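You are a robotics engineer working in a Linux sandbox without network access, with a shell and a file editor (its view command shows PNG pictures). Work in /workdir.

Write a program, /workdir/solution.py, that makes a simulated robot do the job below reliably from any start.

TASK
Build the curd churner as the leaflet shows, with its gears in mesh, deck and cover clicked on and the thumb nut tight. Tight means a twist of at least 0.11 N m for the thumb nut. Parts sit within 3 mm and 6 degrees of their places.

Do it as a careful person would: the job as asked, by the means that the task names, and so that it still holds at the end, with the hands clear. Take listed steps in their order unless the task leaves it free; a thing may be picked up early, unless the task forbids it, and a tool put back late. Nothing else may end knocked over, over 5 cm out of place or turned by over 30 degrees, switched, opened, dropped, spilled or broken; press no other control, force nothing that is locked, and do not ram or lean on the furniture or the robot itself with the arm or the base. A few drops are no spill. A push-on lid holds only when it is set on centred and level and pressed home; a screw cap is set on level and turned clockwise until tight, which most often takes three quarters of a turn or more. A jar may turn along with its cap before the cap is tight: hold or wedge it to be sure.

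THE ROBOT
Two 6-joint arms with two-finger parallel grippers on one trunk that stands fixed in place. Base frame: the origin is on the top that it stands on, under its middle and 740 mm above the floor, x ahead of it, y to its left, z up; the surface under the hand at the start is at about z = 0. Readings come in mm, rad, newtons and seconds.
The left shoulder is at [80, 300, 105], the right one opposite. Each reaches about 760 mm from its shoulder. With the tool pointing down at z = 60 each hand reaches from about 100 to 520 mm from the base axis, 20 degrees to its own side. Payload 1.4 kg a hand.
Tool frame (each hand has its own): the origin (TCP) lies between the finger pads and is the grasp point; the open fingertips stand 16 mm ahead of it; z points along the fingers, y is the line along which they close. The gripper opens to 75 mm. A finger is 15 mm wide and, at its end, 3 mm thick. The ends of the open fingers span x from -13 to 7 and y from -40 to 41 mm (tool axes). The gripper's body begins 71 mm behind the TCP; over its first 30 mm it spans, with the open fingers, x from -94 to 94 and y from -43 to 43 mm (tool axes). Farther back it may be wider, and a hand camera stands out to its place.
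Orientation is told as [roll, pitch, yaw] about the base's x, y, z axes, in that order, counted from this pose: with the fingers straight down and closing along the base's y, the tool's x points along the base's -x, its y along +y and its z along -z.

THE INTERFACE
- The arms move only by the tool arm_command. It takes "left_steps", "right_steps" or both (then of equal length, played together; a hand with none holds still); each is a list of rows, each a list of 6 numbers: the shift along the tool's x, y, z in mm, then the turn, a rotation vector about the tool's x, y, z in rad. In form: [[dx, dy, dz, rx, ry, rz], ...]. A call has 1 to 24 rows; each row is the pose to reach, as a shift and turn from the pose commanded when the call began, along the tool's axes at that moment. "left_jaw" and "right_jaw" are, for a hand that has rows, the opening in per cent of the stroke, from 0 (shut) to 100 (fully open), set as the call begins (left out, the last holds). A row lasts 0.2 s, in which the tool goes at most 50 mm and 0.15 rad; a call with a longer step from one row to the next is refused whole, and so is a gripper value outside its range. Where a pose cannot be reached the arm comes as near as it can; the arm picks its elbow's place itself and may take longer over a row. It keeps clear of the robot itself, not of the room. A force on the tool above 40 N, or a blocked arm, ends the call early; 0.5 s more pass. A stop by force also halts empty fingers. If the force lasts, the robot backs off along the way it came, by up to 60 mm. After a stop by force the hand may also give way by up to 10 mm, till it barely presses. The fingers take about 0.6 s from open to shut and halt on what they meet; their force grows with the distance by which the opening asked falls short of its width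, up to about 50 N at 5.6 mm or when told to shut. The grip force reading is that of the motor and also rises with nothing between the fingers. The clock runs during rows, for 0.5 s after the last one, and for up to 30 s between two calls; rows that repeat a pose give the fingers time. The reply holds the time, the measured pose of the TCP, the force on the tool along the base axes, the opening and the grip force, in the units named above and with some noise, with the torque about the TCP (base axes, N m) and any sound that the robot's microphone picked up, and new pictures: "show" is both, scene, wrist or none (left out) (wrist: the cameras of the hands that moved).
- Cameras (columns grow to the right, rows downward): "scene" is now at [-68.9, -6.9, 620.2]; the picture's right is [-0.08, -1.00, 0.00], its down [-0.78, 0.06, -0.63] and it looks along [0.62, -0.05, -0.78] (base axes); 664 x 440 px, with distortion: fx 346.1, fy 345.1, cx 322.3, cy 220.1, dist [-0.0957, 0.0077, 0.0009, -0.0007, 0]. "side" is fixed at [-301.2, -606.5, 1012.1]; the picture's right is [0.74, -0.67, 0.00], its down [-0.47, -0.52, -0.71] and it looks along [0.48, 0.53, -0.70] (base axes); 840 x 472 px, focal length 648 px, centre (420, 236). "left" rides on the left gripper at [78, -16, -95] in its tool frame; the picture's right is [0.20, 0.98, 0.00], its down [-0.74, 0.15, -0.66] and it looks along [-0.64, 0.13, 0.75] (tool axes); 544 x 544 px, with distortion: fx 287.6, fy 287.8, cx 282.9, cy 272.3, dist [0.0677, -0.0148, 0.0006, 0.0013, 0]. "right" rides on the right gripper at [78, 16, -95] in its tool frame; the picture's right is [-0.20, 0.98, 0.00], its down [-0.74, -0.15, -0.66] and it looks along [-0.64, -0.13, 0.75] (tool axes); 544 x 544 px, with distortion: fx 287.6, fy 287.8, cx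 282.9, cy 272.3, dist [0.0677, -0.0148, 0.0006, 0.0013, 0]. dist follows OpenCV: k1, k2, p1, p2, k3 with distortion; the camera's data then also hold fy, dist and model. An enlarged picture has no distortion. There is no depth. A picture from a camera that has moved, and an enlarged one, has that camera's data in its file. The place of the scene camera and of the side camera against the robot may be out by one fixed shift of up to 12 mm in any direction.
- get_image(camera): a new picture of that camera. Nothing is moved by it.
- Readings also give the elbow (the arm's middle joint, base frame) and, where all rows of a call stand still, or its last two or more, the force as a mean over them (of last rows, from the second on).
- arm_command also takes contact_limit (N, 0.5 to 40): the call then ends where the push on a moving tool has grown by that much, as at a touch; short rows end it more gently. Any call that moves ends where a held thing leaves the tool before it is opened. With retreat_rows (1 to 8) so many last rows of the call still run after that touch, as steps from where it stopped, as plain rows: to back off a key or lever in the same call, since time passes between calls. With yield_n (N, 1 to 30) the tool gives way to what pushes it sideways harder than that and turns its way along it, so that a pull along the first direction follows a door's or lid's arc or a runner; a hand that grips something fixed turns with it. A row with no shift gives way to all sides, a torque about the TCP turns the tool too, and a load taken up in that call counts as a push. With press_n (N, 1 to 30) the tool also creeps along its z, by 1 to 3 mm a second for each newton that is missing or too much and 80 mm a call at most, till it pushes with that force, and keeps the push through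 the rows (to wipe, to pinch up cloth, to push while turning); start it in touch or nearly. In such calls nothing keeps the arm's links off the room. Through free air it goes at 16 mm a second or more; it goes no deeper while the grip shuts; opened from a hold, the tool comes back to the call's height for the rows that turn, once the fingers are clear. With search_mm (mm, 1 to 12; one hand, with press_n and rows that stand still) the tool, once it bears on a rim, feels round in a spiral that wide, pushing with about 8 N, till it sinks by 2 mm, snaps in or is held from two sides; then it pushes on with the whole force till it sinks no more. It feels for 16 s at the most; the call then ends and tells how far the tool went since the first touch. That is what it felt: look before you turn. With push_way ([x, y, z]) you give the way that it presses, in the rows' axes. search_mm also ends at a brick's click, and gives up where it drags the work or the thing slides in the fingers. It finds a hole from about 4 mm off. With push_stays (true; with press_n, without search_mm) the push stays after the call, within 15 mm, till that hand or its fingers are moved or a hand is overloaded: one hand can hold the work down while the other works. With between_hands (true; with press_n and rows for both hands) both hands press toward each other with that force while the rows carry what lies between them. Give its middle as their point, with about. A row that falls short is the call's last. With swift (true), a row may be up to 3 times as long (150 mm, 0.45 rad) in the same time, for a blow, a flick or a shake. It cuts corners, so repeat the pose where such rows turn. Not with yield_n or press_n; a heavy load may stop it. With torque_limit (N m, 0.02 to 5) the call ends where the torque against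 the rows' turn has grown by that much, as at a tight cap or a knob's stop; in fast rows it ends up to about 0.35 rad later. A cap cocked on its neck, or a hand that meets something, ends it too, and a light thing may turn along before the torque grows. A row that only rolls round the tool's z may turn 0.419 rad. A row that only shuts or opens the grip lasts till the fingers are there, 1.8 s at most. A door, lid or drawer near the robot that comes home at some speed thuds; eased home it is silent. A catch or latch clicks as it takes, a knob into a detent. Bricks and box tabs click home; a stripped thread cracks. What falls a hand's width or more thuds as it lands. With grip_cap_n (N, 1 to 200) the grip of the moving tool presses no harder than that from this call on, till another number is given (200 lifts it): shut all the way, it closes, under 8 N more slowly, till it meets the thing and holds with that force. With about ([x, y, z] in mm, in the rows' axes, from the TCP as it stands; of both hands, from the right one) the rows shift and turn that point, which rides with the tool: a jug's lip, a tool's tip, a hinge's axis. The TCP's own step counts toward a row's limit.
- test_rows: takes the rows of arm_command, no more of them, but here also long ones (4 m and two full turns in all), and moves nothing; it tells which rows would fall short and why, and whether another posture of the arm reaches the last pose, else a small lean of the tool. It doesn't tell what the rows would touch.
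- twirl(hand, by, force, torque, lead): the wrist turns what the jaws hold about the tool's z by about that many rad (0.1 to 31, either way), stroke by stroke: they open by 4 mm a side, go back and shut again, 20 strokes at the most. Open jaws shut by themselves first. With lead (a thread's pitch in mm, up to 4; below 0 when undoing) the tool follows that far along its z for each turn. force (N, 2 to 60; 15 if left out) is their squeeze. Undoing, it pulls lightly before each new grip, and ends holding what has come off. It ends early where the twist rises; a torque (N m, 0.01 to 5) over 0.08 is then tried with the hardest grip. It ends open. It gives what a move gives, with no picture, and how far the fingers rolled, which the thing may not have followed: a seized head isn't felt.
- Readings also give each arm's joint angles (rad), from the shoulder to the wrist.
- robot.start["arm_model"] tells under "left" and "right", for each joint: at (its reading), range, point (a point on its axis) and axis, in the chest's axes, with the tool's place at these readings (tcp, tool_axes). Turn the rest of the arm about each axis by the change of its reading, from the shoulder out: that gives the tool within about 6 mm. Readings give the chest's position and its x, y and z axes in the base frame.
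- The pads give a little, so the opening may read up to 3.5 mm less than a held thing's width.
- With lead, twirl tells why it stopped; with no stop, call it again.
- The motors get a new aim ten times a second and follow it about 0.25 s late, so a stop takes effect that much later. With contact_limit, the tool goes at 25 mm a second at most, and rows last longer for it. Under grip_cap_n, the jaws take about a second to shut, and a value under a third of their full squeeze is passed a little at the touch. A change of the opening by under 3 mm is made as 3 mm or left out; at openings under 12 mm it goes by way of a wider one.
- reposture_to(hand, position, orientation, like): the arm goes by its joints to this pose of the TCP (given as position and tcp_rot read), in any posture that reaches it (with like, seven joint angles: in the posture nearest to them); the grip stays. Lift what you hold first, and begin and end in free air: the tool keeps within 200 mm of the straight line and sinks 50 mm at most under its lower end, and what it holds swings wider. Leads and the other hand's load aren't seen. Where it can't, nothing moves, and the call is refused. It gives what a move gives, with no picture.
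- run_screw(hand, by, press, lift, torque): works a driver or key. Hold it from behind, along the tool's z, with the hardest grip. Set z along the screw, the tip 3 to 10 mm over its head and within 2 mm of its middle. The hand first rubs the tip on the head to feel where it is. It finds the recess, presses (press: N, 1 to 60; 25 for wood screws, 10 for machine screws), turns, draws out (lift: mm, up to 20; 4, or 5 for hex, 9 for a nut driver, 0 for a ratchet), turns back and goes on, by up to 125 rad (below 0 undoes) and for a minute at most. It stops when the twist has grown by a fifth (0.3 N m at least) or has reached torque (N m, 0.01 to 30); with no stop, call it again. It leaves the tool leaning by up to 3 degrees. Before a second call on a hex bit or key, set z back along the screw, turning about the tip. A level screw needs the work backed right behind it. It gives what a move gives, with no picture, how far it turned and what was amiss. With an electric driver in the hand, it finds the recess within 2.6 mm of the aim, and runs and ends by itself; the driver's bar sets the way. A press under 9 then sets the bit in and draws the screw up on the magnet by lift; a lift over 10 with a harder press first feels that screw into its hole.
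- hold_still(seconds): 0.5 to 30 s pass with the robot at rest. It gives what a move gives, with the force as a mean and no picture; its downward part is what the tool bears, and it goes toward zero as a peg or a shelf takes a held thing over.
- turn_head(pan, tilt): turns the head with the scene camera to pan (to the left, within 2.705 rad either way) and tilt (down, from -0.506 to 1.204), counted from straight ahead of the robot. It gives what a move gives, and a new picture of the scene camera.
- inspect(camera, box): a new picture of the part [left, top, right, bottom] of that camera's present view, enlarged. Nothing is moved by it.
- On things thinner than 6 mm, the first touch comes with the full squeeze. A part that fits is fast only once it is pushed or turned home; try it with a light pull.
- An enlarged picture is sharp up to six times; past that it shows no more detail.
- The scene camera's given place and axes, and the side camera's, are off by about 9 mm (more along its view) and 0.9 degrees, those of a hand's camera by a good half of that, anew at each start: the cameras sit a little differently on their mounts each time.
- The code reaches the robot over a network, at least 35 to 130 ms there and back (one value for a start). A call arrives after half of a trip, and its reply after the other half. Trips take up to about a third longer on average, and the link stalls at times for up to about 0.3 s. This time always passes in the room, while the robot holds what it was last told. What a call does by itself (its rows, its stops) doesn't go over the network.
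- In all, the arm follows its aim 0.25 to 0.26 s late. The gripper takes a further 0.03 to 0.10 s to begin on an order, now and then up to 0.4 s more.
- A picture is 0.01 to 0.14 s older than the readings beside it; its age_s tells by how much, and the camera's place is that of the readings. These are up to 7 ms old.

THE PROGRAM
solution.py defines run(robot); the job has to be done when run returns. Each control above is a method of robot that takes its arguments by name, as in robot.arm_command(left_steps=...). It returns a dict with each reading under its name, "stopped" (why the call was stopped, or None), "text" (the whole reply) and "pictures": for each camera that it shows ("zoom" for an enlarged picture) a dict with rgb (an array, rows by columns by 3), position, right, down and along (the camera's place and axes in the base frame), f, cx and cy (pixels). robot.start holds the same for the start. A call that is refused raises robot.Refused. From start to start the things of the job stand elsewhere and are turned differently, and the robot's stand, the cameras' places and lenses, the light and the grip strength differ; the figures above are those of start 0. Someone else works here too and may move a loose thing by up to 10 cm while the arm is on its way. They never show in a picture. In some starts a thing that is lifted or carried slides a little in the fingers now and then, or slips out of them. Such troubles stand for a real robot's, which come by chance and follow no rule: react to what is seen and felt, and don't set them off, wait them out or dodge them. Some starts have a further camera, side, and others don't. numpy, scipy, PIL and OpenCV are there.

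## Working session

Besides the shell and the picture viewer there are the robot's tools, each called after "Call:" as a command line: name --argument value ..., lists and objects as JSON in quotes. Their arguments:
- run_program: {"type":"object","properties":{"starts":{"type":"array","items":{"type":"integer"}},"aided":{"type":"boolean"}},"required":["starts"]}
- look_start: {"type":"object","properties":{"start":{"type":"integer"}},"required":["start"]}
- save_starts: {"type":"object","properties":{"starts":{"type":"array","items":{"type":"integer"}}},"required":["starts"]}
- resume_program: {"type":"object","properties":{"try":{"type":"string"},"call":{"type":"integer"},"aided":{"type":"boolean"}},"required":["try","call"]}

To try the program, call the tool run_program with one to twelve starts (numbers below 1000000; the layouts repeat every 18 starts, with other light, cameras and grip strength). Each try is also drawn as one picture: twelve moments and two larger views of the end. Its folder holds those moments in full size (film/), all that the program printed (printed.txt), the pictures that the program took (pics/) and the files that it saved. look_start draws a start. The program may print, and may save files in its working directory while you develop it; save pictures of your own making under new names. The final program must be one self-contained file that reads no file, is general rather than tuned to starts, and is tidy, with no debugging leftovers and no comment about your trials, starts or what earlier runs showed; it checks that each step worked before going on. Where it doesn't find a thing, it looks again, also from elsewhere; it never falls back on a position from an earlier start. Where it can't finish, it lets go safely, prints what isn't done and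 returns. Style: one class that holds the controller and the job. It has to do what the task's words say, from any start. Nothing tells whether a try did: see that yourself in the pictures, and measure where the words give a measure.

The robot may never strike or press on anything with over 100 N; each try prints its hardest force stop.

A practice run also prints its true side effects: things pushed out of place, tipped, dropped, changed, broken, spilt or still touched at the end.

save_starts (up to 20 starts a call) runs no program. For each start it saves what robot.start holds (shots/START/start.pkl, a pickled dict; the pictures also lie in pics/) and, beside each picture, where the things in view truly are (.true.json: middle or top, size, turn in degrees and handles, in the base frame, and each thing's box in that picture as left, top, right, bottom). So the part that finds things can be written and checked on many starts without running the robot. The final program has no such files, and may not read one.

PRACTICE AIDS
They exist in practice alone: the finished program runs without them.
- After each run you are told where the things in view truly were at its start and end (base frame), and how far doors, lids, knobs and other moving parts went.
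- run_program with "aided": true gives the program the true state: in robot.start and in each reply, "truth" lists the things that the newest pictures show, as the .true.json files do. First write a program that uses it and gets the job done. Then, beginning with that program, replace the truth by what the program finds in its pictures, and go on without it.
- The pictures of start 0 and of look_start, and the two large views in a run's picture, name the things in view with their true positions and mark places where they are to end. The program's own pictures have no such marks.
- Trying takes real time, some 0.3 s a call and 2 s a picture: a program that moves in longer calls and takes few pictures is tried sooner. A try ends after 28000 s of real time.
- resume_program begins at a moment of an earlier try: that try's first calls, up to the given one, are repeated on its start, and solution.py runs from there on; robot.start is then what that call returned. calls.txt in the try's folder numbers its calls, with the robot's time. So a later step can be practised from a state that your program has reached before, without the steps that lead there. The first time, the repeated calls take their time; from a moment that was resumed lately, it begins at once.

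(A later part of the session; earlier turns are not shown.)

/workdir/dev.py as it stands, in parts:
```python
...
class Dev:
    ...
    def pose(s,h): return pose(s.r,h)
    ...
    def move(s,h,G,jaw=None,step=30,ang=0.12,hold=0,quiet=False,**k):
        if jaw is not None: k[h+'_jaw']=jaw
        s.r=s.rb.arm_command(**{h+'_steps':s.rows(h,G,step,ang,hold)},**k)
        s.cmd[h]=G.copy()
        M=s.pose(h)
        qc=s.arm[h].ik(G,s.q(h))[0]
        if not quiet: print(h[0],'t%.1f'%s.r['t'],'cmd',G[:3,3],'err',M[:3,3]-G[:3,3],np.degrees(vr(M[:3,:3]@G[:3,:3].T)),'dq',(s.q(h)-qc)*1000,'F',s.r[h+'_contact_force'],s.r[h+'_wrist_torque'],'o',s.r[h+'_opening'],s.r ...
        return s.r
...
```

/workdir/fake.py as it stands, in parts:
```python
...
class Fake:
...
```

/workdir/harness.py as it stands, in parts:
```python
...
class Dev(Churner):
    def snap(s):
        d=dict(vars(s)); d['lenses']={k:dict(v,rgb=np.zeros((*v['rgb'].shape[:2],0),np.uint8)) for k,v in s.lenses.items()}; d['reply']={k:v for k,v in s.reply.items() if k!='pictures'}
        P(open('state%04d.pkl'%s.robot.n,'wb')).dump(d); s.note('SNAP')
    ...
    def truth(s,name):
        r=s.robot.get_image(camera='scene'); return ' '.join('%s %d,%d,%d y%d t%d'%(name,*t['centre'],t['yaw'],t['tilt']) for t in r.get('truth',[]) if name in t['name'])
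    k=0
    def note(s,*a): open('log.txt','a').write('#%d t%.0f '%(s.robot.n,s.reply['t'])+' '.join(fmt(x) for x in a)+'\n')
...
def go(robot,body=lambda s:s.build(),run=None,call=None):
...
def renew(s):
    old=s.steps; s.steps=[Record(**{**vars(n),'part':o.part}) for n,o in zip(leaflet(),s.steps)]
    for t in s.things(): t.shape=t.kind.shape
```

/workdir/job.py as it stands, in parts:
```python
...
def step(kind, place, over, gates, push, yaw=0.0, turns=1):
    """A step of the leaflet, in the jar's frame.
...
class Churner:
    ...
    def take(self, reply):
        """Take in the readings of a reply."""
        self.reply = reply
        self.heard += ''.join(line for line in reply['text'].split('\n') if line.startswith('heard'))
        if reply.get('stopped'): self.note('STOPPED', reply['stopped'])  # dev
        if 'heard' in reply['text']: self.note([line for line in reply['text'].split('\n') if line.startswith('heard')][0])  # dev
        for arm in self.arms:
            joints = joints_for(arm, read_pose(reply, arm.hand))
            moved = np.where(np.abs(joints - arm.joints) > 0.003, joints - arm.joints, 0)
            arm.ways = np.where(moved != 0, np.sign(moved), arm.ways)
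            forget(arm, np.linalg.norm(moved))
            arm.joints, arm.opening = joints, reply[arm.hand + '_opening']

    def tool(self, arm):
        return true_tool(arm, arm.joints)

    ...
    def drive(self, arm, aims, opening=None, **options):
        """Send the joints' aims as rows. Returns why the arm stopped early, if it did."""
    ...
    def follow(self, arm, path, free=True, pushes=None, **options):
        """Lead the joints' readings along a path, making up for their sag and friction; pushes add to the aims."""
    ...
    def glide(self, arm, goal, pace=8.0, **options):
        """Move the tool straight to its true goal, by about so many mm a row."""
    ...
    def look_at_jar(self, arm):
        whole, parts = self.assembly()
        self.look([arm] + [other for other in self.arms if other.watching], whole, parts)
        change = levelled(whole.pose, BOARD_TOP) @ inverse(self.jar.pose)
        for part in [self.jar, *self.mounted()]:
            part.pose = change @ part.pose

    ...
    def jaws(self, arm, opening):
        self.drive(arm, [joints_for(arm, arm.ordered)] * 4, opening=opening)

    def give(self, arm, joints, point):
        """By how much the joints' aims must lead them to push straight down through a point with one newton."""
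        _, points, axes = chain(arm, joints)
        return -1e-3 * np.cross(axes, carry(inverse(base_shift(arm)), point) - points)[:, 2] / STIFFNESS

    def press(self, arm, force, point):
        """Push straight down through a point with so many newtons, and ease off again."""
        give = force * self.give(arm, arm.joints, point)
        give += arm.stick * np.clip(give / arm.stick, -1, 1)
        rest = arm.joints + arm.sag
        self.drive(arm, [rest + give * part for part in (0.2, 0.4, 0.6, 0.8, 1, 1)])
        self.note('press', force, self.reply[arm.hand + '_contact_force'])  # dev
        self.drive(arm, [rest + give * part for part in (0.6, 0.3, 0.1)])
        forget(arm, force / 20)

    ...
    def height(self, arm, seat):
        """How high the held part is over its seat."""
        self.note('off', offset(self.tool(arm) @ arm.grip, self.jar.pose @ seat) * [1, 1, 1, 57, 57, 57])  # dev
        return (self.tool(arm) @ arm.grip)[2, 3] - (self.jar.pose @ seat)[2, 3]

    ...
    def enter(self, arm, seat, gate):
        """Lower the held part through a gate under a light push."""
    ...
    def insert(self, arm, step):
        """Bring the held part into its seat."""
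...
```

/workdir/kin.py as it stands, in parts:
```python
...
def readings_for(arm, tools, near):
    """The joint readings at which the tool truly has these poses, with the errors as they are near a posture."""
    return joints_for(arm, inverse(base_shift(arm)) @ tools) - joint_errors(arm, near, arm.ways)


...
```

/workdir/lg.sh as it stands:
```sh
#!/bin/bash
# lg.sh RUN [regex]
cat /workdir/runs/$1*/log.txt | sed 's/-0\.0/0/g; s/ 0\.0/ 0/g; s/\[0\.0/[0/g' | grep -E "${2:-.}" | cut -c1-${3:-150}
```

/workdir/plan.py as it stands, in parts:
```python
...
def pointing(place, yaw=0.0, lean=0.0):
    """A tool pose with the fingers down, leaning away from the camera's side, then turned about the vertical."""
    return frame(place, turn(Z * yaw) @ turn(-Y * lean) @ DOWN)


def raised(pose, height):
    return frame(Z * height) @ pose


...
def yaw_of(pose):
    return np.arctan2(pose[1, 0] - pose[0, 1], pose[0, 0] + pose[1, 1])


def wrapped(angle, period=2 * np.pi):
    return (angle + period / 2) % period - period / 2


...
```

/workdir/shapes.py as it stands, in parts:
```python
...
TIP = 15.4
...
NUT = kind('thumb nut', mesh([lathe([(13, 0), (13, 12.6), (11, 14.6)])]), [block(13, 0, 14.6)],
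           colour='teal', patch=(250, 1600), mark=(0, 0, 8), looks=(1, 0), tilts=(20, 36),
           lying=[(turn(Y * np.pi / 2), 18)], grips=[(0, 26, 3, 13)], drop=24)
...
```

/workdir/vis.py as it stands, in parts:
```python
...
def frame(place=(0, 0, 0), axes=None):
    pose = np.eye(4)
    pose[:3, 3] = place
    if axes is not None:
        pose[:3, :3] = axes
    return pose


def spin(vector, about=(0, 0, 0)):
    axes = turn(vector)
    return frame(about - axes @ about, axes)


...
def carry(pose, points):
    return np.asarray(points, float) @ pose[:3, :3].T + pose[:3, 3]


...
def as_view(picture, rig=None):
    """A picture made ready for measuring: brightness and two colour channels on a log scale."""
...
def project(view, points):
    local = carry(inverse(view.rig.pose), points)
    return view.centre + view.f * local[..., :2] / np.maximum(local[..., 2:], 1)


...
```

```bash
cd /workdir; ./lg.sh 025 . 200
```

```text
#643 t836 nut 345,26,150 y-132 t0 jar 345,40,44 y-90 t0 crank 345,0,131 y-90 t6
#644 t838 off [-0.7 -0.1 5.6 0 -0.1 0.3]
#645 t838 nut 345,26,142 y-132 t0
#646 t840 turn 53.74 lag [1.5 -8.1 9.3 -1.3 -4.8 -19.0] tq [12.0 -8.0 -26.0] F [-7.7 -7.0 -4.7] z 154.01 None
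#646 t840 off [-0.5 0.7 4.8 -0.2 0.1 52.8]
#647 t840 nut 345,27,142 y-79 t0
#648 t843 turn -55.00 lag [-1.9 1.2 0.9 -0.4 3.4 9.0] tq [-12.0 -8.0 16.0] F [5.7 6.2 7.6] z 154.87 None
#649 t845 turn -54.42 lag [-1.5 -6.4 8.3 -3.3 1.0 8.8] tq [-13.0 -8.0 11.0] F [-3.1 -7.0 -1.8] z 154.20 None
#652 t845 nut 345,26,142 y173 t0 jar 335,36,44 y-41 t0 crank 364,9,131 y-42 t6
#655 t852 turn 109.51 lag [-1.3 -5.1 11.3 9.3 -3.2 -1.2] tq [4.0 -9.0 -6.0] F [-7.8 -6.9 -6.1] z 155.72 None
#656 t853 open 24.40
#657 t856 turn -55.00 lag [-1.7 2.8 -5.8 6.3 5.4 9.8] tq [-20.0 -1.0 10.0] F [1.7 1.2 3.8] z 156.22 None
#658 t858 turn -55.80 lag [-3.0 -1.9 1.6 5.7 -3.5 13.6] tq [-18.0 10.0 11.0] F [-4.8 -6.1 0.6] z 155.94 None
#661 t858 nut 346,25,143 y63 t1 jar 337,36,45 y-44 t1 crank 365,8,131 y-45 t6
#664 t865 turn 109.06 lag [-0.9 5.7 -5.0 13.4 -4.0 2.0] tq [2.0 -8.0 -12.0] F [-8.2 -6.8 -5.5] z 158.01 None
#665 t866 open 24.60
#666 t869 turn -55.00 lag [-5.4 -1.0 0.9 5.7 2.1 4.8] tq [-11.0 -8.0 6.0] F [3.4 4.4 5.3] z 158.12 None
#667 t871 turn -55.78 lag [-2.1 -5.5 6.3 4.6 -0.5 17.3] tq [-20.0 13.0 7.0] F [-4.6 -7.6 0] z 157.36 None
#670 t871 nut 347,27,142 y-46 t0 jar 337,36,44 y-44 t0 crank 365,9,131 y-46 t6
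#673 t878 turn 108.85 lag [-0.7 -11.7 23.4 -10.3 -3.6 -3.2] tq [3.0 -6.0 -4.0] F [-5.9 -5.6 -4.0] z 159.20 None
#674 t879 open 00
#675 t881 turn -55.00 lag [-3.1 -7.9 -13.5 19.1 44.7 -2.6] tq [8.0 3.0 5.0] F [-6.0 -4.9 -2.7] z 156.12 None
#676 t884 turn -56.07 lag [-10.0 -23.5 16.3 -0.8 34.8 -8.0] tq [8.0 6.0 8.0] F [0.7 1.4 1.6] z 149.72 None
#679 t884 nut 349,26,142 y-44 t0 jar 338,37,44 y-45 t0 crank 366,8,131 y-46 t6
#682 t892 turn 109.68 lag [0.9 -16.0 37.5 55.2 -4.8 2.1] tq [-14.0 -1.0 -10.0] F [2.6 4.9 2.9] z 160.47 None
#683 t894 open 00
#683 t894 SNAP
```

```bash
cd /workdir; for d in runs/010_start* ; do stat -c '%y %n' $d/calls.txt | cut -c12-19,36-; done; cat > solution.py <<'E'
import sys
sys.path.insert(0,'/workdir')
from harness import *
def tr(s):
    r=s.robot.get_image(camera='scene'); return ' '.join('%s %d,%d,%d y%d t%d'%(n,*t['centre'],t['yaw'],t['tilt']) for n in ('nut','jar') for t in r.get('truth',[]) if n in t['name'])
def rep(s,arm,tag,path,r):
    s.note(tag,'lag',(path[-1]-arm.joints)*1000,'tq',np.array(s.reply[arm.hand+'_wrist_torque'])*100,'F',s.reply[arm.hand+'_contact_force'],'z',s.tool(arm)[2,3],arm.opening,r)
def body_(s):
    renew(s); arm=s.arms[1]; step=s.steps[8]; seat=s.seat
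    s.enter(arm,seat,step.gates[0]); h=s.height(arm,seat); s.note(tr(s))
    nut=raised(s.jar.pose@seat,h); centre=carry(nut,arm.pinch); way=centre-arm.points[0]; az=np.arctan2(way[1],way[0])
    base=nut@arm.grip; a0=wrapped(yaw_of(base@DOWN4)-az); s.note('a0',np.degrees(a0),base[:3,3]-centre)
    def path(angles,dz): return readings_for(arm,np.array([raised(spin(Z*(a-a0),centre)@base,dz) for a in angles]),arm.joints)
    A=np.radians(58); start=a0; turns=0
    for k in range(22):
        ang=np.r_[[start]*(3 if k else 0),np.linspace(start,-A,int((start+A)/0.135)+2)[1:]]
        p=path(ang,-min(turns,4)); f=np.r_[np.zeros(3 if k else 0),np.ones(30)*6][:len(p)]
        r=s.follow(arm,p,False,np.array([x*s.give(arm,j,centre) for x,j in zip(f,p)]),opening=0,torque_limit=0.15)
        turns+=(start+A)/2/np.pi; rep(s,arm,'fwd%d %.2f'%(k,turns),p,r)
        if r or k%3==0: s.note(tr(s))
        if r: s.snap(); break
        p=path(np.r_[-A,-A,np.linspace(-A,A,16)[1:]],-min(turns,4)); r=s.follow(arm,p,True,opening=36); start=A
        if k<3: rep(s,arm,'back',p,r)
DOWN4=frame(axes=DOWN)
def run(robot): go(robot,body_,run='023',call=640)
E
```

```text
00:00:00 runs/010_start18/calls.txt
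00:00:00 runs/010_start19/calls.txt
00:00:00 runs/010_start20/calls.txt
00:00:00 runs/010_start21/calls.txt
00:00:00 runs/010_start22/calls.txt
00:00:00 runs/010_start23/calls.txt
00:00:00 runs/010_start24/calls.txt
00:00:00 runs/010_start25/calls.txt
00:00:00 runs/010_start26/calls.txt
```

Call:
resume_program --try "023_start0" --call 640 --aided true

```text
start 0: the program ran to its end; ended at 838 s after 2 calls; force stops 0; side effects: ch nut is still touched; picture: runs/026_start0/film.png
truly, at the start (base frame, mm): churner beater middle [257.0, 190.0, 51.0], turned 103.0 degrees; small gear middle [216.0, -131.0, 14.0], turned -146.0 degrees; churner beater middle [276.0, 260.0, 51.0], turned 71.0 degrees; small gear middle [210.0, -4.0, 9.0], turned -151.0 degrees; big gear middle [308.0, -275.0, 32.0], turned -134.0 degrees; churner crank middle [295.0, 344.0, 24.0], turned 93.0 degrees; gear deck middle [464.0, 263.0, 43.0], turned 75.0 degrees; gear cover middle [378.0, -132.0, 18.0], turned -174.0 degrees; thumb nut middle [423.0, -295.0, 17.0], turned -177.0 degrees; churner jar middle [345.0, 40.0, 44.0], turned -90.0 degrees; churner work board middle [375.0, 40.0, 12.0], turned -90.0 degrees; purple stock tumbler middle [680.0, -425.0, 45.0], turned 90.0 degrees; blue stock tumbler middle [585.0, 575.0, 45.0], turned 90.0 degrees; churner leaflet middle [652.0, -38.0, 133.0], turned -90.0 degrees; red stock tumbler middle [675.0, -510.0, 45.0], turned 90.0 degrees; yellow stock tumbler middle [685.0, 505.0, 45.0], turned 90.0 degrees
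truly, at the end (base frame, mm): churner beater middle [326.0, 60.0, 58.0], turned 78.0 degrees; small gear middle [326.0, 60.0, 92.0], turned -15.0 degrees; churner beater middle [362.0, 60.0, 58.0], turned 16.0 degrees; small gear middle [363.0, 60.0, 92.0], turned -164.0 degrees; big gear middle [345.0, 25.0, 106.0], turned -90.0 degrees; churner crank middle [345.0, 0.0, 131.0], turned -90.0 degrees; gear deck middle [344.0, 39.0, 107.0], turned -90.0 degrees; gear cover middle [344.0, 39.0, 108.0], turned -90.0 degrees; thumb nut middle [345.0, 25.0, 143.0], turned -132.0 degrees; churner jar middle [344.0, 39.0, 44.0], turned -90.0 degrees; churner work board middle [375.0, 40.0, 12.0], turned -90.0 degrees; churner leaflet middle [652.0, -38.0, 133.0], turned -90.0 degrees; blue stock tumbler middle [585.0, 575.0, 45.0], turned 90.0 degrees; yellow stock tumbler middle [685.0, 505.0, 45.0], turned 90.0 degrees
  r = _umath_linalg.det(a, signature=signature)
.py", line 172, in _raise_linalgerror_svd_nonconvergence
    raise LinAlgError("SVD did not converge")
numpy.linalg.LinAlgError: SVD did not converge

calls 642 real 7
```

```bash
cd /workdir; ./lg.sh 026 . 200
```

```text
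#641 t838 off [-0.7 -0.4 5.6 -0.2 0 0.2]
#642 t838 nut 345,25,143 y-132 t0 jar 344,39,44 y-90 t0
#642 t838 a0 1.00 [1.8 1.5 12.2]
#642 t838 x[:3, :3]).as_rotvec()
           ~~~~~~~~~~~~~~~~~~~~^^^^^^^^^^^^^^^^
  File "scipy/spatial/transform/_rotation.pyx", line 1159, in scipy.spatial.transform._rotation.Rotation.from_matrix
    u, s, vh = gufunc(a, signature=signature)
               ~~~~~~^^^^^^^^^^^^^^^^^^^^^^^^
    raise LinAlgError("SVD did not converge")
numpy.linalg.LinAlgError: SVD did not converge
```

```bash
cd /workdir; sed -i 's/base=nut@arm.grip;/base=nut@inverse(arm.grip);/' solution.py; cat fake.py
```

```text
# dev: offline robot that replays the survey tiles of starts 18..35
import glob,pickle,json,os,cv2,numpy as np
def lay(k): return glob.glob('/workdir/runs/01[01]_start%d'%(k+18))[0]
def truth(k):
    T={}
    for f in glob.glob('/workdir/shots/%d/pics/*.true.json'%k):
        d=json.load(open(f)); d=d if isinstance(d,list) else d.get('things',d)
        for t in d: T[t['name'],tuple(t['centre'])]=t
    return list(T.values())
class Fake:
    def __init__(s,k):
        d=lay(k); s.start=pickle.load(open(d+'/start.pkl','rb')); L=[pickle.load(open(f,'rb')) for f in sorted(glob.glob(d+'/k*.pkl'))]
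        s.own={(x['cam'],x['tag']):x for x in L if x['cam']!='scene'}; s.full=[x for x in L if x['tag']=='full'][0]; s.wide=[x['p'] for x in L if x['tag']=='wide'][0]; s.tiles=[x['p'] for x in L if x['tag']=='tile']; s.n=0
    def turn_head(s,**k): return dict(s.full['r'],pictures={'scene':s.full['p']})
    def inspect(s,camera,box):
        s.n+=1; p=s.full['p']; K=np.array([[p['f'],0,p['cx']],[0,p['fy'],p['cy']],[0,0,1]])
        c=cv2.undistortPoints(np.array([[[box[0],box[1]]],[[box[2],box[3]]],[[box[0],box[3]]],[[box[2],box[1]]]],float),K,p['dist'])[:,0]; lo,hi=c.min(0),c.max(0)
        f=min(664/(hi-lo)[0],441/(hi-lo)[1]); cx,cy=np.array([332,220.5])-f*(lo+hi)/2; out=np.zeros((441,664,3),np.uint8)
        for t in [s.wide]+s.tiles:
            a=f/t['f']; ox,oy=cx-a*t['cx'],cy-a*t['cy']
            if ox>664 or oy>441 or ox+a*664<0 or oy+a*441<0: continue
            im=t['rgb'] if a>.8 else cv2.GaussianBlur(t['rgb'],(0,0),.35/a)
            Mx=np.array([[a,0,ox+(a-1)/2],[0,a,oy+(a-1)/2]]); m=cv2.warpAffine(np.full(im.shape[:2],255,np.uint8),Mx,(664,441))==255
            out[m]=cv2.warpAffine(im,Mx,(664,441),flags=cv2.INTER_CUBIC,borderMode=cv2.BORDER_REPLICATE)[m]
        return {'pictures':{'zoom':dict(s.tiles[0],rgb=out,f=f,cx=cx,cy=cy)}}
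```

Call:
resume_program --try "023_start0" --call 640 --aided true

```text
start 0: the program ran to its end; ended at 851 s after 8 calls; force stops 0; side effects: ch nut is still touched; picture: runs/027_start0/film.png
truly, at the start (base frame, mm): churner beater middle [257.0, 190.0, 51.0], turned 103.0 degrees; small gear middle [216.0, -131.0, 14.0], turned -146.0 degrees; churner beater middle [276.0, 260.0, 51.0], turned 71.0 degrees; small gear middle [210.0, -4.0, 9.0], turned -151.0 degrees; big gear middle [308.0, -275.0, 32.0], turned -134.0 degrees; churner crank middle [295.0, 344.0, 24.0], turned 93.0 degrees; gear deck middle [464.0, 263.0, 43.0], turned 75.0 degrees; gear cover middle [378.0, -132.0, 18.0], turned -174.0 degrees; thumb nut middle [423.0, -295.0, 17.0], turned -177.0 degrees; churner jar middle [345.0, 40.0, 44.0], turned -90.0 degrees; churner work board middle [375.0, 40.0, 12.0], turned -90.0 degrees; purple stock tumbler middle [680.0, -425.0, 45.0], turned 90.0 degrees; blue stock tumbler middle [585.0, 575.0, 45.0], turned 90.0 degrees; churner leaflet middle [652.0, -38.0, 133.0], turned -90.0 degrees; red stock tumbler middle [675.0, -510.0, 45.0], turned 90.0 degrees; yellow stock tumbler middle [685.0, 505.0, 45.0], turned 90.0 degrees
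truly, at the end (base frame, mm): churner beater middle [328.0, 59.0, 60.0], turned 78.0 degrees; small gear middle [329.0, 58.0, 94.0], turned -15.0 degrees; churner beater middle [364.0, 59.0, 59.0], turned 16.0 degrees; small gear middle [364.0, 59.0, 93.0], turned -164.0 degrees; big gear middle [347.0, 24.0, 107.0], turned -90.0 degrees; churner crank middle [347.0, -2.0, 132.0], turned -90.0 degrees; gear deck middle [346.0, 38.0, 108.0], turned -90.0 degrees; gear cover middle [346.0, 38.0, 109.0], turned -90.0 degrees; thumb nut middle [347.0, 23.0, 143.0], turned 134.0 degrees; churner jar middle [345.0, 39.0, 45.0], turned -90.0 degrees; churner work board middle [375.0, 40.0, 12.0], turned -90.0 degrees; churner leaflet middle [652.0, -38.0, 133.0], turned -90.0 degrees; blue stock tumbler middle [585.0, 575.0, 45.0], turned 90.0 degrees; yellow stock tumbler middle [685.0, 505.0, 45.0], turned 90.0 degrees
calls 648 real 58
```

```bash
cd /workdir; ./lg.sh 027 . 200
```

```text
#641 t838 off [-0.9 -0.5 5.6 -0.1 -0.1 0.2]
#642 t838 nut 345,25,143 y-132 t0 jar 344,39,44 y-90 t0
#642 t838 a0 1.00 [-2.9 -3.2 11.8]
#643 t842 fwd0 0.16 lag [-0.5 -2.2 -0.9 -3.3 1.9 9.1] tq [6.0 -7.0 9.0] F [-3.7 -7.4 0.9] z 153.81 24.80 None
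#644 t842 nut 345,25,142 y170 t0 jar 344,39,44 y-90 t0
#645 t846 back lag [-1.0 9.4 -11.3 30.2 -0.6 -2.8] tq [2.0 -8.0 -5.0] F [-8.3 -7.5 -6.7] z 156.24 36.00 None
#646 t850 STOPPED stopped in row 10 (right hand): the torque grew by the amount asked; the commanded pose is now the measured one
#647 t851 fwd1 0.49 lag [43.1 94.8 -157.9 204.9 398.9 1405.7] tq [-1.0 -12.0 0] F [-5.2 -4.7 -5.5] z 156.31 24.40 stopped in row 10 (right hand): the torque grew by the amount asked; the commanded pos
#648 t851 nut 347,23,143 y134 t1 jar 345,39,45 y-90 t1
#648 t851 SNAP
```

```bash
cd /workdir; cat > solution.py <<'E'
import sys
sys.path.insert(0,'/workdir')
from harness import *
def tr(s):
    r=s.robot.get_image(camera='scene'); return ' '.join('%s %d,%d,%d y%d t%d'%(n,*t['centre'],t['yaw'],t['tilt']) for n in ('nut','jar') for t in r.get('truth',[]) if n in t['name'])
def rep(s,arm,tag,path,r):
    s.note(tag,'lag',(path[-1]-arm.joints)*1000,'tq',np.array(s.reply[arm.hand+'_wrist_torque'])*100,'F',s.reply[arm.hand+'_contact_force'],'z',s.tool(arm)[2,3],arm.opening,r and r[:18])
def body_(s):
    renew(s); arm=s.arms[1]; step=s.steps[8]; seat=s.seat
    s.enter(arm,seat,step.gates[0]); h=s.height(arm,seat)
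    centre=carry(raised(s.jar.pose@seat,h),[0,0,7.5]); way=centre-arm.points[0]; az=np.arctan2(way[1],way[0])
    A=np.radians(58); turns=0; stops=0
    def ideal(a): return pointing(centre-Z*min(turns,4),az+a,0.46)@frame(Z*(6-TIP))
    now=lambda: wrapped(yaw_of(s.tool(arm)@DOWN4)-az)
    for k in range(24):
        start=now(); t0=s.tool(arm); n=3 if k else 2
        ang=np.r_[[0]*n,np.linspace(0,-A-start,int((start+A)/0.135)+2)[1:]]
        p=readings_for(arm,np.array([spin(Z*a,centre)@t0 for a in ang]),arm.joints); f=np.r_[[0,0,5][-n:],np.ones(30)*10][:len(p)]
        assert np.isfinite(p).all()
        r=s.follow(arm,p,False,np.array([x*s.give(arm,j,centre) for x,j in zip(f,p)]),opening=22,torque_limit=0.2)
        turns+=(start-now())/2/np.pi; rep(s,arm,'fwd%d %.2f'%(k,turns),p,r)
        if r or k%2==0: s.note(tr(s))
        if r:
            s.snap(); stops+=1
            if stops>2: break
        p=readings_for(arm,np.array([ideal(a) for a in np.linspace(now(),A,15)[1:]]),arm.joints); p=np.r_[[arm.joints]*2,p]
        assert np.isfinite(p).all()
        r=s.follow(arm,p,True,opening=36); s.centre,s.turns=centre,turns
        if k<2: rep(s,arm,'back',p,r)
        s.snap()
DOWN4=frame(axes=DOWN)
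def run(robot): go(robot,body_,run='023',call=640)
E
```

```text
(no output)
```

Call:
resume_program --try "023_start0" --call 640 --aided true

```text
start 0: the program ran to its end; ended at 1097 s after 82 calls; force stops 0; side effects: none; picture: runs/028_start0/film.png
truly, at the start (base frame, mm): churner beater middle [257.0, 190.0, 51.0], turned 103.0 degrees; small gear middle [216.0, -131.0, 14.0], turned -146.0 degrees; churner beater middle [276.0, 260.0, 51.0], turned 71.0 degrees; small gear middle [210.0, -4.0, 9.0], turned -151.0 degrees; big gear middle [308.0, -275.0, 32.0], turned -134.0 degrees; churner crank middle [295.0, 344.0, 24.0], turned 93.0 degrees; gear deck middle [464.0, 263.0, 43.0], turned 75.0 degrees; gear cover middle [378.0, -132.0, 18.0], turned -174.0 degrees; thumb nut middle [423.0, -295.0, 17.0], turned -177.0 degrees; churner jar middle [345.0, 40.0, 44.0], turned -90.0 degrees; churner work board middle [375.0, 40.0, 12.0], turned -90.0 degrees; purple stock tumbler middle [680.0, -425.0, 45.0], turned 90.0 degrees; blue stock tumbler middle [585.0, 575.0, 45.0], turned 90.0 degrees; churner leaflet middle [652.0, -38.0, 133.0], turned -90.0 degrees; red stock tumbler middle [675.0, -510.0, 45.0], turned 90.0 degrees; yellow stock tumbler middle [685.0, 505.0, 45.0], turned 90.0 degrees
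truly, at the end (base frame, mm): churner beater middle [331.0, 58.0, 59.0], turned 64.0 degrees; small gear middle [331.0, 57.0, 93.0], turned -24.0 degrees; churner beater middle [367.0, 51.0, 59.0], turned 6.0 degrees; small gear middle [367.0, 50.0, 93.0], turned -174.0 degrees; big gear middle [343.0, 20.0, 106.0], turned -100.0 degrees; churner crank middle [339.0, -5.0, 132.0], turned -99.0 degrees; gear deck middle [345.0, 34.0, 108.0], turned -100.0 degrees; gear cover middle [345.0, 34.0, 109.0], turned -100.0 degrees; thumb nut middle [343.0, 19.0, 138.0], turned -142.0 degrees; churner jar middle [346.0, 35.0, 45.0], turned -100.0 degrees; churner work board middle [375.0, 40.0, 12.0], turned -90.0 degrees; churner leaflet middle [652.0, -38.0, 133.0], turned -90.0 degrees; blue stock tumbler middle [585.0, 575.0, 45.0], turned 90.0 degrees; yellow stock tumbler middle [685.0, 505.0, 45.0], turned 90.0 degrees
calls 722 real 712
```

```bash
cd /workdir; ./lg.sh 028 . 160 | grep -v SNAP
```

```text
#641 t838 off [-0.7 -0.4 5.6 -0.2 0 0.2]
#642 t841 fwd0 0.16 lag [2.9 -5.1 2.2 -4.8 9.4 11.8] tq [18.0 0 10.0] F [-1.8 -5.5 7.6] z 153.31 25.20 None
#643 t841 nut 344,25,142 y170 t0 jar 344,39,44 y-90 t0
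#645 t848 back lag [-3.0 4.2 1.6 2.0 -5.0 -3.0] tq [-8.0 -4.0 -8.0] F [0.1 1.2 0.5] z 153.03 36.00 None
#646 t852 fwd1 0.49 lag [1.5 -6.6 9.4 -15.6 15.3 4.6] tq [21.0 -3.0 10.0] F [-3.6 -8.2 5.7] z 151.68 24.60 None
#648 t860 back lag [2.3 -5.5 10.8 -3.7 -5.0 -0.3] tq [2.0 -1.0 -5.0] F [-4.2 -2.7 -2.5] z 150.65 35.60 None
#649 t864 fwd2 0.81 lag [1.9 -2.4 -1.4 -0.1 15.9 5.1] tq [9.0 -11.0 9.0] F [-2.1 -4.7 6.6] z 148.50 24.80 None
#650 t864 nut 345,25,142 y-63 t0 jar 344,39,44 y-90 t0
#653 t876 fwd3 1.13 lag [1.8 -3.3 1.8 -4.7 10.9 6.8] tq [22.0 -3.0 9.0] F [-1.0 -3.3 8.0] z 148.23 24.80 None
#656 t887 fwd4 1.45 lag [4.7 -6.4 7.8 -14.2 14.3 4.1] tq [19.0 -12.0 9.0] F [-3.6 -7.7 5.5] z 148.07 24.60 None
#657 t887 nut 345,24,141 y65 t0 jar 344,38,44 y-90 t0
#660 t900 fwd5 1.78 lag [2.9 0.3 -3.3 -6.6 5.7 0.7] tq [26.0 4.0 12.0] F [-2.4 -7.0 7.0] z 148.36 25.00 None
#663 t911 fwd6 2.10 lag [5.7 -0.5 -2.2 -7.7 12.1 3.7] tq [28.0 -1.0 4.0] F [-3.8 -8.0 5.5] z 147.32 24.60 None
#664 t911 nut 344,24,141 y-168 t0 jar 344,37,44 y-90 t0
#667 t924 fwd7 2.42 lag [3.7 -7.0 9.8 -20.3 4.5 2.1] tq [28.0 -2.0 13.0] F [-2.1 -8.5 6.2] z 147.30 25.00 None
#670 t935 fwd8 2.74 lag [7.1 -7.1 14.0 -25.3 7.3 7.1] tq [21.0 1.0 9.0] F [-2.2 -6.3 6.4] z 147.12 24.60 None
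#671 t935 nut 344,22,140 y-41 t0 jar 344,36,44 y-90 t0
#674 t947 fwd9 3.07 lag [9.1 -6.8 8.3 -18.4 13.1 7.0] tq [39.0 -9.0 8.0] F [-2.6 -7.2 5.8] z 145.89 24.80 None
#677 t959 fwd10 3.39 lag [7.8 -8.7 11.5 -23.3 6.3 4.0] tq [31.0 3.0 13.0] F [-2.8 -8.5 5.2] z 146.45 25.00 None
#678 t959 nut 344,22,139 y87 t0 jar 344,36,44 y-90 t0
#681 t970 fwd11 3.71 lag [7.3 1.3 -7.4 -4.4 5.0 4.6] tq [10.0 6.0 7.0] F [0.2 -5.7 7.6] z 145.05 24.60 None
#684 t982 fwd12 4.04 lag [8.5 -5.3 4.5 -14.6 9.1 7.3] tq [26.0 -3.0 9.0] F [-3.2 -7.9 5.9] z 144.16 25.00 None
#685 t982 nut 344,22,139 y-147 t0 jar 344,36,44 y-90 t0
#688 t994 fwd13 4.36 lag [6.9 -4.3 1.2 -12.2 2.1 7.5] tq [21.0 -2.0 13.0] F [-3.4 -8.1 5.2] z 144.53 24.80 None
#691 t1006 fwd14 4.68 lag [8.1 -8.1 10.3 -22.7 2.9 0.2] tq [33.0 2.0 12.0] F [-0.6 -7.3 6.4] z 144.78 25.00 None
#692 t1006 nut 344,21,138 y-21 t0 jar 344,35,44 y-89 t0
#695 t1018 fwd15 5.01 lag [11.1 -8.5 9.2 -18.1 10.4 4.6] tq [29.0 0 8.0] F [-1.9 -6.9 5.9] z 144.16 25.20 None
#698 t1030 fwd16 5.33 lag [9.1 -5.7 5.0 -18.3 5.0 4.5] tq [30.0 3.0 9.0] F [-1.2 -8.1 5.8] z 144.67 24.60 None
#699 t1030 nut 344,21,138 y105 t0 jar 344,35,44 y-89 t0
#702 t1042 fwd17 5.65 lag [9.0 3.8 -11.8 -1.0 4.5 6.2] tq [26.0 4.0 11.0] F [-2.0 -8.2 5.9] z 145.31 25.00 None
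#705 t1054 fwd18 5.97 lag [9.5 -0.4 -4.2 -11.3 0.5 26.2] tq [15.0 2.0 26.0] F [-1.1 -7.8 6.4] z 144.15 24.80 None
#706 t1054 nut 344,20,137 y-127 t0 jar 344,34,44 y-89 t0
#709 t1068 fwd19 6.29 lag [10.7 -13.3 -8.0 -13.6 -9.7 13.4] tq [5.0 8.0 14.0] F [1.5 -5.2 6.2] z 137.28 24.20 None
#712 t1079 STOPPED stopped in row 14 (right hand): the held thing left the tool; the commanded pose is now the measured one
#713 t1080 fwd20 6.48 lag [66.8 135.7 -256.9 368.5 326.8 885.6] tq [0 3.0 1.0] F [1.2 0.5 -0.1] z 141.85 22.40 stopped in row 14 
#714 t1080 nut 339,18,137 y-137 t0 jar 340,32,44 y-95 t0
#716 t1088 STOPPED stopped in row 11 (right hand): the held thing left the tool; the commanded pose is now the measured one
#717 t1088 fwd21 6.62 lag [88.8 144.3 -278.2 359.5 494.2 1166.4] tq [4.0 -3.0 0] F [-5.2 -5.3 -5.1] z 138.22 20.40 stopped in row 11 
#718 t1088 nut 340,19,137 y-135 t0 jar 341,33,44 y-93 t0
#720 t1096 STOPPED stopped in row 13 (right hand): the held thing left the tool; the commanded pose is now the measured one
#721 t1097 fwd22 6.79 lag [72.7 152.4 -282.3 390.1 371.7 985.4] tq [-7.0 8.0 3.0] F [4.2 3.6 1.9] z 140.94 19.60 stopped in row 13 
#722 t1097 nut 343,19,138 y-142 t1 jar 346,35,45 y-100 t1
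```

```bash
cd /workdir; ls runs/028_start0/state* | tail -8; cat > solution.py <<'E'
import sys
sys.path.insert(0,'/workdir')
from harness import *
def tr(s):
    r=s.robot.get_image(camera='scene'); return ' '.join('%s %d,%d,%d y%d t%d'%(n,*t['centre'],t['yaw'],t['tilt']) for n in ('nut','jar') for t in r.get('truth',[]) if n in t['name'])
def rep(s,arm,tag,path,r):
    s.note(tag,'lag',(path[-1]-arm.joints)*1000,'tq',np.array(s.reply[arm.hand+'_wrist_torque'])*100,'F',s.reply[arm.hand+'_contact_force'],'z',s.tool(arm)[2,3],arm.opening,r and r[:18],tr(s))
def body_(s):
    renew(s); arm=s.arms[1]; arm.held=None; s.look_at_jar(arm)
    centre=carry(s.jar.pose@s.seat,[0,0,8.5]); way=centre-arm.points[0]; az=np.arctan2(way[1],way[0]); s.note(s.jar.pose[:3,3],s.centre,centre)
    A=np.radians(58)
    def ideal(a): return pointing(centre,az+a,0.46)@frame(Z*(6-TIP))
    now=lambda: wrapped(yaw_of(s.tool(arm)@DOWN4)-az)
    def stroke(ang,f,tag,**o):
        t0=s.tool(arm); p=readings_for(arm,np.array([spin(Z*a,centre)@t0 for a in ang]),arm.joints); assert np.isfinite(p).all()
        r=s.follow(arm,p,False,np.array([x*s.give(arm,j,centre) for x,j in zip(f,p)]),opening=0,**o); rep(s,arm,tag,p,r); return r
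    def back():
        p=readings_for(arm,np.array([ideal(a) for a in np.linspace(now(),A,17)[1:]]),arm.joints); p=np.r_[[arm.joints]*2,p]
        assert np.isfinite(p).all(); s.follow(arm,p,True,opening=36)
    s.glide(arm,ideal(A))
    for k in range(3):
        start=now(); ang=np.r_[0,0,0,np.linspace(0,-A-start+(k==0)*0.9,int((start+A)/0.135)+2)[1:]]
        if stroke(ang,np.r_[0,0,5,np.ones(30)*11],'fwd',torque_limit=0.17): break
        back()
    for push,by in ((11,0.04),(11,0.08),(18,0.08),(25,0.1),(32,0.13)):
        stroke(-by*np.array([0,0,.25,.5,.75,1,1,1]),np.r_[push/2,np.ones(8)*push],'twist %d %.2f'%(push,by))
        s.drive(arm,[arm.joints+arm.sag]*2)
    s.jaws(arm,40); s.note(tr(s))
DOWN4=frame(axes=DOWN)
def run(robot): go(robot,body_,run='028',call=704)
E
```

```text
runs/028_start0/state0704.pkl
runs/028_start0/state0708.pkl
runs/028_start0/state0711.pkl
runs/028_start0/state0714.pkl
runs/028_start0/state0715.pkl
runs/028_start0/state0718.pkl
runs/028_start0/state0719.pkl
runs/028_start0/state0722.pkl
```

Call:
resume_program --try "028_start0" --call 704 --aided true

```text
start 0: the program ran to its end; ended at 1101 s after 30 calls; force stops 0; side effects: none; picture: runs/029_start0/film.png
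truly, at the start (base frame, mm): churner beater middle [257.0, 190.0, 51.0], turned 103.0 degrees; small gear middle [216.0, -131.0, 14.0], turned -146.0 degrees; churner beater middle [276.0, 260.0, 51.0], turned 71.0 degrees; small gear middle [210.0, -4.0, 9.0], turned -151.0 degrees; big gear middle [308.0, -275.0, 32.0], turned -134.0 degrees; churner crank middle [295.0, 344.0, 24.0], turned 93.0 degrees; gear deck middle [464.0, 263.0, 43.0], turned 75.0 degrees; gear cover middle [378.0, -132.0, 18.0], turned -174.0 degrees; thumb nut middle [423.0, -295.0, 17.0], turned -177.0 degrees; churner jar middle [345.0, 40.0, 44.0], turned -90.0 degrees; churner work board middle [375.0, 40.0, 12.0], turned -90.0 degrees; purple stock tumbler middle [680.0, -425.0, 45.0], turned 90.0 degrees; blue stock tumbler middle [585.0, 575.0, 45.0], turned 90.0 degrees; churner leaflet middle [652.0, -38.0, 133.0], turned -90.0 degrees; red stock tumbler middle [675.0, -510.0, 45.0], turned 90.0 degrees; yellow stock tumbler middle [685.0, 505.0, 45.0], turned 90.0 degrees
truly, at the end (base frame, mm): churner beater middle [393.0, 22.0, 58.0], turned -43.0 degrees; small gear middle [393.0, 22.0, 92.0], turned -129.0 degrees; churner beater middle [376.0, -9.0, 58.0], turned -99.0 degrees; small gear middle [376.0, -9.0, 92.0], turned 87.0 degrees; big gear middle [354.0, 23.0, 106.0], turned 147.0 degrees; churner crank middle [333.0, 36.0, 131.0], turned 147.0 degrees; gear deck middle [367.0, 16.0, 107.0], turned 152.0 degrees; gear cover middle [367.0, 16.0, 108.0], turned 152.0 degrees; thumb nut middle [355.0, 23.0, 137.0], turned 110.0 degrees; churner jar middle [367.0, 16.0, 44.0], turned 152.0 degrees; churner work board middle [375.0, 40.0, 12.0], turned -90.0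 degrees; churner leaflet middle [652.0, -38.0, 133.0], turned -90.0 degrees; blue stock tumbler middle [585.0, 575.0, 45.0], turned 90.0 degrees; yellow stock tumbler middle [685.0, 505.0, 45.0], turned 90.0 degrees
calls 734 real 205
```

```bash
cd /workdir; ./lg.sh 029 . 200 | grep -v SNAP
```

```text
#707 t1049 o124 look churner 54/1086 59/1266 66/1035 [0.3 -0.2 0.2 0 0 -0.1 -1.4 -5.5 0 0.6]
#707 t1049 [345.7 28.6 9.0] [346.8 20.1 142.5] [345.5 14.6 137.9]
#710 t1058 fwd lag [-1.7 2.0 -7.2 4.1 11.0 13.9] tq [-11.0 -17.0 12.0] F [0.1 -0.5 8.7] z 140.88 24.40 None nut 344,20,137 y-76 t0 jar 344,34,44 y-89 t0
#713 t1068 fwd lag [-6.8 -8.4 8.5 -11.7 33.1 64.6] tq [17.0 -2.0 75.0] F [-2.1 -7.0 6.9] z 142.97 24.60 None nut 336,24,137 y-147 t0 jar 339,38,44 y-105 t0
#716 t1076 fwd lag [-2.7 -14.4 13.0 12.6 19.5 43.0] tq [4.0 -8.0 58.0] F [-0.4 -4.3 6.6] z 143.99 24.60 None nut 355,28,137 y117 t0 jar 368,23,44 y160 t0
#719 t1083 twist 11 04 lag [-0.6 -2.8 0.7 5.2 -4.3 5.7] tq [2.0 34.0 13.0] F [4.8 2.0 11.1] z 145.39 24.40 None nut 352,27,138 y116 t1 jar 367,21,45 y158 t1
#722 t1086 twist 11 08 lag [2.5 -3.5 1.5 -10.2 3.2 19.0] tq [12.0 33.0 30.0] F [4.9 2.2 11.5] z 145.22 24.40 None nut 353,24,138 y112 t1 jar 367,18,45 y154 t1
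#725 t1090 twist 18 08 lag [4.4 -3.3 -7.9 -2.9 10.0 33.7] tq [15.0 25.0 39.0] F [3.7 -0.3 15.9] z 143.20 24.40 None nut 355,23,137 y111 t0 jar 367,17,44 y153 t0
#728 t1094 twist 25 0.10 lag [2.7 -6.9 -8.5 -13.5 14.2 54.6] tq [20.0 20.0 52.0] F [3.4 0 21.5] z 139.95 24.60 None nut 355,23,137 y110 t0 jar 367,17,44 y153 t0
#731 t1098 twist 32 0.13 lag [2.3 -17.1 -13.1 -9.5 16.7 50.2] tq [38.0 6.0 50.0] F [4.8 2.1 28.2] z 134.27 24.40 None nut 354,23,137 y109 t0 jar 367,16,44 y152 t0
#734 t1101 nut 355,23,137 y110 t0 jar 367,16,44 y152 t0
```

```bash
cd /workdir; python - <<'E'
s=open('solution.py').read()
a=s.index("    for k in range(3):"); b=s.index("    s.jaws(arm,40)")
s=s[:a]+'''    for k in range(2):
        start=now(); ang=np.linspace(0,-A-start+(k==0)*0.9,int((start+A)/0.135)+2)[1:]
        t0=s.tool(arm); p=readings_for(arm,np.array([spin(Z*a,centre)@t0 for a in ang]),arm.joints)
        s.follow(arm,[arm.joints]*4,False,np.outer([0,0,6,11],s.give(arm,arm.joints,centre)),opening=0)
        r=s.follow(arm,p,False,np.array([11*s.give(arm,j,centre) for j in p]),torque_limit=0.15); rep(s,arm,'fwd',p,r)
        if r: break
        back()
    for push,by in ((12,0.05),(12,0.05),(12,0.08)):
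        stroke(-by*np.array([0,0,.25,.5,.75,1,1,1]),np.r_[push/2,np.ones(8)*push],'twist %d %.2f'%(push,by))
        s.drive(arm,[arm.joints+arm.sag]*2)
'''+s[b:]
open('solution.py','w').write(s)
s=open('job.py').read()
s=s.replace("self.note('STOPPED', reply['stopped'])","self.note('STOPPED', reply['stopped'][:75], reply['left_wrist_torque'][2] * 100, reply['right_wrist_torque'][2] * 100)")
open('job.py','w').write(s)
E
```

```text
(no output)
```

Call:
resume_program --try "028_start0" --call 704 --aided true

```text
start 0: the program ran to its end; ended at 1082 s after 23 calls; force stops 0; side effects: none; picture: runs/030_start0/film.png
truly, at the start (base frame, mm): churner beater middle [257.0, 190.0, 51.0], turned 103.0 degrees; small gear middle [216.0, -131.0, 14.0], turned -146.0 degrees; churner beater middle [276.0, 260.0, 51.0], turned 71.0 degrees; small gear middle [210.0, -4.0, 9.0], turned -151.0 degrees; big gear middle [308.0, -275.0, 32.0], turned -134.0 degrees; churner crank middle [295.0, 344.0, 24.0], turned 93.0 degrees; gear deck middle [464.0, 263.0, 43.0], turned 75.0 degrees; gear cover middle [378.0, -132.0, 18.0], turned -174.0 degrees; thumb nut middle [423.0, -295.0, 17.0], turned -177.0 degrees; churner jar middle [345.0, 40.0, 44.0], turned -90.0 degrees; churner work board middle [375.0, 40.0, 12.0], turned -90.0 degrees; purple stock tumbler middle [680.0, -425.0, 45.0], turned 90.0 degrees; blue stock tumbler middle [585.0, 575.0, 45.0], turned 90.0 degrees; churner leaflet middle [652.0, -38.0, 133.0], turned -90.0 degrees; red stock tumbler middle [675.0, -510.0, 45.0], turned 90.0 degrees; yellow stock tumbler middle [685.0, 505.0, 45.0], turned 90.0 degrees
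truly, at the end (base frame, mm): churner beater middle [324.0, 54.0, 58.0], turned 76.0 degrees; small gear middle [324.0, 54.0, 92.0], turned -19.0 degrees; churner beater middle [360.0, 55.0, 58.0], turned 17.0 degrees; small gear middle [360.0, 55.0, 92.0], turned -164.0 degrees; big gear middle [343.0, 20.0, 106.0], turned -88.0 degrees; churner crank middle [343.0, -5.0, 131.0], turned -90.0 degrees; gear deck middle [343.0, 34.0, 107.0], turned -88.0 degrees; gear cover middle [343.0, 34.0, 108.0], turned -88.0 degrees; thumb nut middle [343.0, 20.0, 137.0], turned -130.0 degrees; churner jar middle [343.0, 34.0, 44.0], turned -88.0 degrees; churner work board middle [375.0, 40.0, 12.0], turned -90.0 degrees; churner leaflet middle [652.0, -38.0, 133.0], turned -90.0 degrees; blue stock tumbler middle [585.0, 575.0, 45.0], turned 90.0 degrees; yellow stock tumbler middle [685.0, 505.0, 45.0], turned 90.0 degrees
calls 727 real 140
```

```bash
cd /workdir; ./lg.sh 030 . 200 | grep -v SNAP
```

```text
#707 t1049 o124 look churner 55/1081 59/1265 66/1034 [0.3 -0.1 0.2 0 0 -0.1 -1.4 -5.5 0 0.5]
#707 t1049 [345.7 28.6 9.0] [346.8 20.1 142.5] [345.5 14.6 137.9]
#711 t1059 fwd lag [-1.2 0.8 -4.6 0.6 8.8 9.3] tq [17.0 -27.0 15.0] F [-2.9 -5.4 2.8] z 140.56 24.40 None nut 344,20,137 y-76 t0 jar 344,34,44 y-89 t0
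#714 t1069 STOPPED stopped in row 7 (right hand): the torque grew by the amount asked; the com -2.00 -6.00
#716 t1070 fwd lag [87.7 163.8 -257.9 317.8 479.6 1201.7] tq [2.0 2.0 -1.0] F [-1.8 -1.9 -1.2] z 146.73 24.80 stopped in row 7 ( nut 343,20,137 y-125 t0 jar 343,35,44 y-88 t0
#718 t1072 twist 12 05 lag [1.2 1.6 -8.6 1.7 17.0 22.8] tq [-21.0 9.0 25.0] F [3.7 2.7 12.0] z 144.85 24.80 None nut 343,20,137 y-126 t0 jar 343,35,44 y-88 t0
#721 t1076 twist 12 05 lag [-1.5 1.6 -8.2 1.1 12.9 26.6] tq [-19.0 1.0 28.0] F [4.1 2.6 11.7] z 144.54 24.80 None nut 343,20,137 y-127 t0 jar 343,34,44 y-88 t0
#724 t1079 twist 12 08 lag [-1.2 0.9 -6.4 -0.1 11.2 25.7] tq [-8.0 0 26.0] F [2.0 0.7 11.2] z 144.68 24.80 None nut 343,20,137 y-130 t0 jar 343,34,44 y-88 t0
#727 t1082 nut 343,20,137 y-130 t0 jar 343,34,44 y-88 t0
```

```bash
cd /workdir
cat t3.py; python - <<'E'
import sys; sys.path.insert(0,'/workdir')
from harness import *
from fake import *
f=Fake(9); t=[t for t in truth(9) if 'nut' in t['name']][0]; print(t)
ims=[]
for p in f.tiles:
    v=as_view(p); px=project(v,np.array(t['centre'],float))
    if (px>40).all() and (px<v.size-40).all():
        im=cv2.getRectSubPix(p['rgb'],(160,160),tuple(px)); ims.append(cv2.resize(im,None,fx=3,fy=3,interpolation=cv2.INTER_CUBIC))
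cv2.imwrite('v/a.png',np.hstack(ims)[...,::-1]); print(len(ims))
E
```

```text
import sys,time
from job import *
from fake import *
from geo import draw
from tile import tile
np.set_printoptions(precision=1,suppress=True,linewidth=200)
NM={'jar':'churner jar','deck':'gear deck','cover':'gear cover','crank':'churner crank','beater':'churner beater'}
ims=[]
for k in ([int(a) for a in sys.argv[1:]] or range(18)):
    F=Fake(k); s=Churner(F); t0=time.time(); v=s.get_bearings(); t1=time.time(); T=truth(k)
    bt=[t for t in T if 'board' in t['name']][0]; W=frame([*bt['centre'][:2],9],turn(Z*np.radians(bt['yaw'])))@inverse(s.board.pose)
    found=s.survey(v,[DECK,JAR,BIG_GEAR,CRANK,COVER,NUT,SMALL_GEAR,SMALL_GEAR,BEATER,BEATER]); o=[]
    for b in found:
        c=carry(W,middle(b)); t=min([t for t in T if t['name']==NM.get(b.kind.name,b.kind.name)],key=lambda t:np.linalg.norm(t['centre']-c))
        e=np.linalg.norm(c-t['centre']); tl=np.degrees(np.arccos(min(1,b.pose[2,2]))); P=W@b.pose; per=np.degrees(b.kind.looks[1]) or 1e-9
        if b.kind is BIG_GEAR: per=360/26
        if b.kind is SMALL_GEAR: per=30
        dy=(np.degrees(np.arctan2(P[1,0],P[0,0]))-t['yaw']+per/2)%per-per/2 if t['tilt']<45 else 0
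        bad=e>3 or abs(tl-t['tilt'])>4 or abs(dy)>3
        o.append('%s %s'%(b.kind.name[:3],b.score[0])+(' <%s e%.0f t%.0f/%.0f y%.0f>'%(b.score[1:],e,tl,t['tilt'],dy) if bad else ''))
    print(k,'%.0f+%.0fs'%(t1-t0,time.time()-t1),'b%.2f'%agreement(v,s.board)[0],len(found),'; '.join(o),flush=True)
    v.rgb=v.rgb.astype(np.uint8); ims.append(draw(v,found+[s.board]+s.robot_blinds()))
tile(ims[:2],'v/a.png',1,None)
{'name': 'thumb nut', 'centre': [413.0, -305.0, 13.0], 'size': [26.0, 26.0, 15.0], 'yaw': 25.0, 'tilt': 85, 'foot_top_z': [-5.0, 30.0]}
1
```

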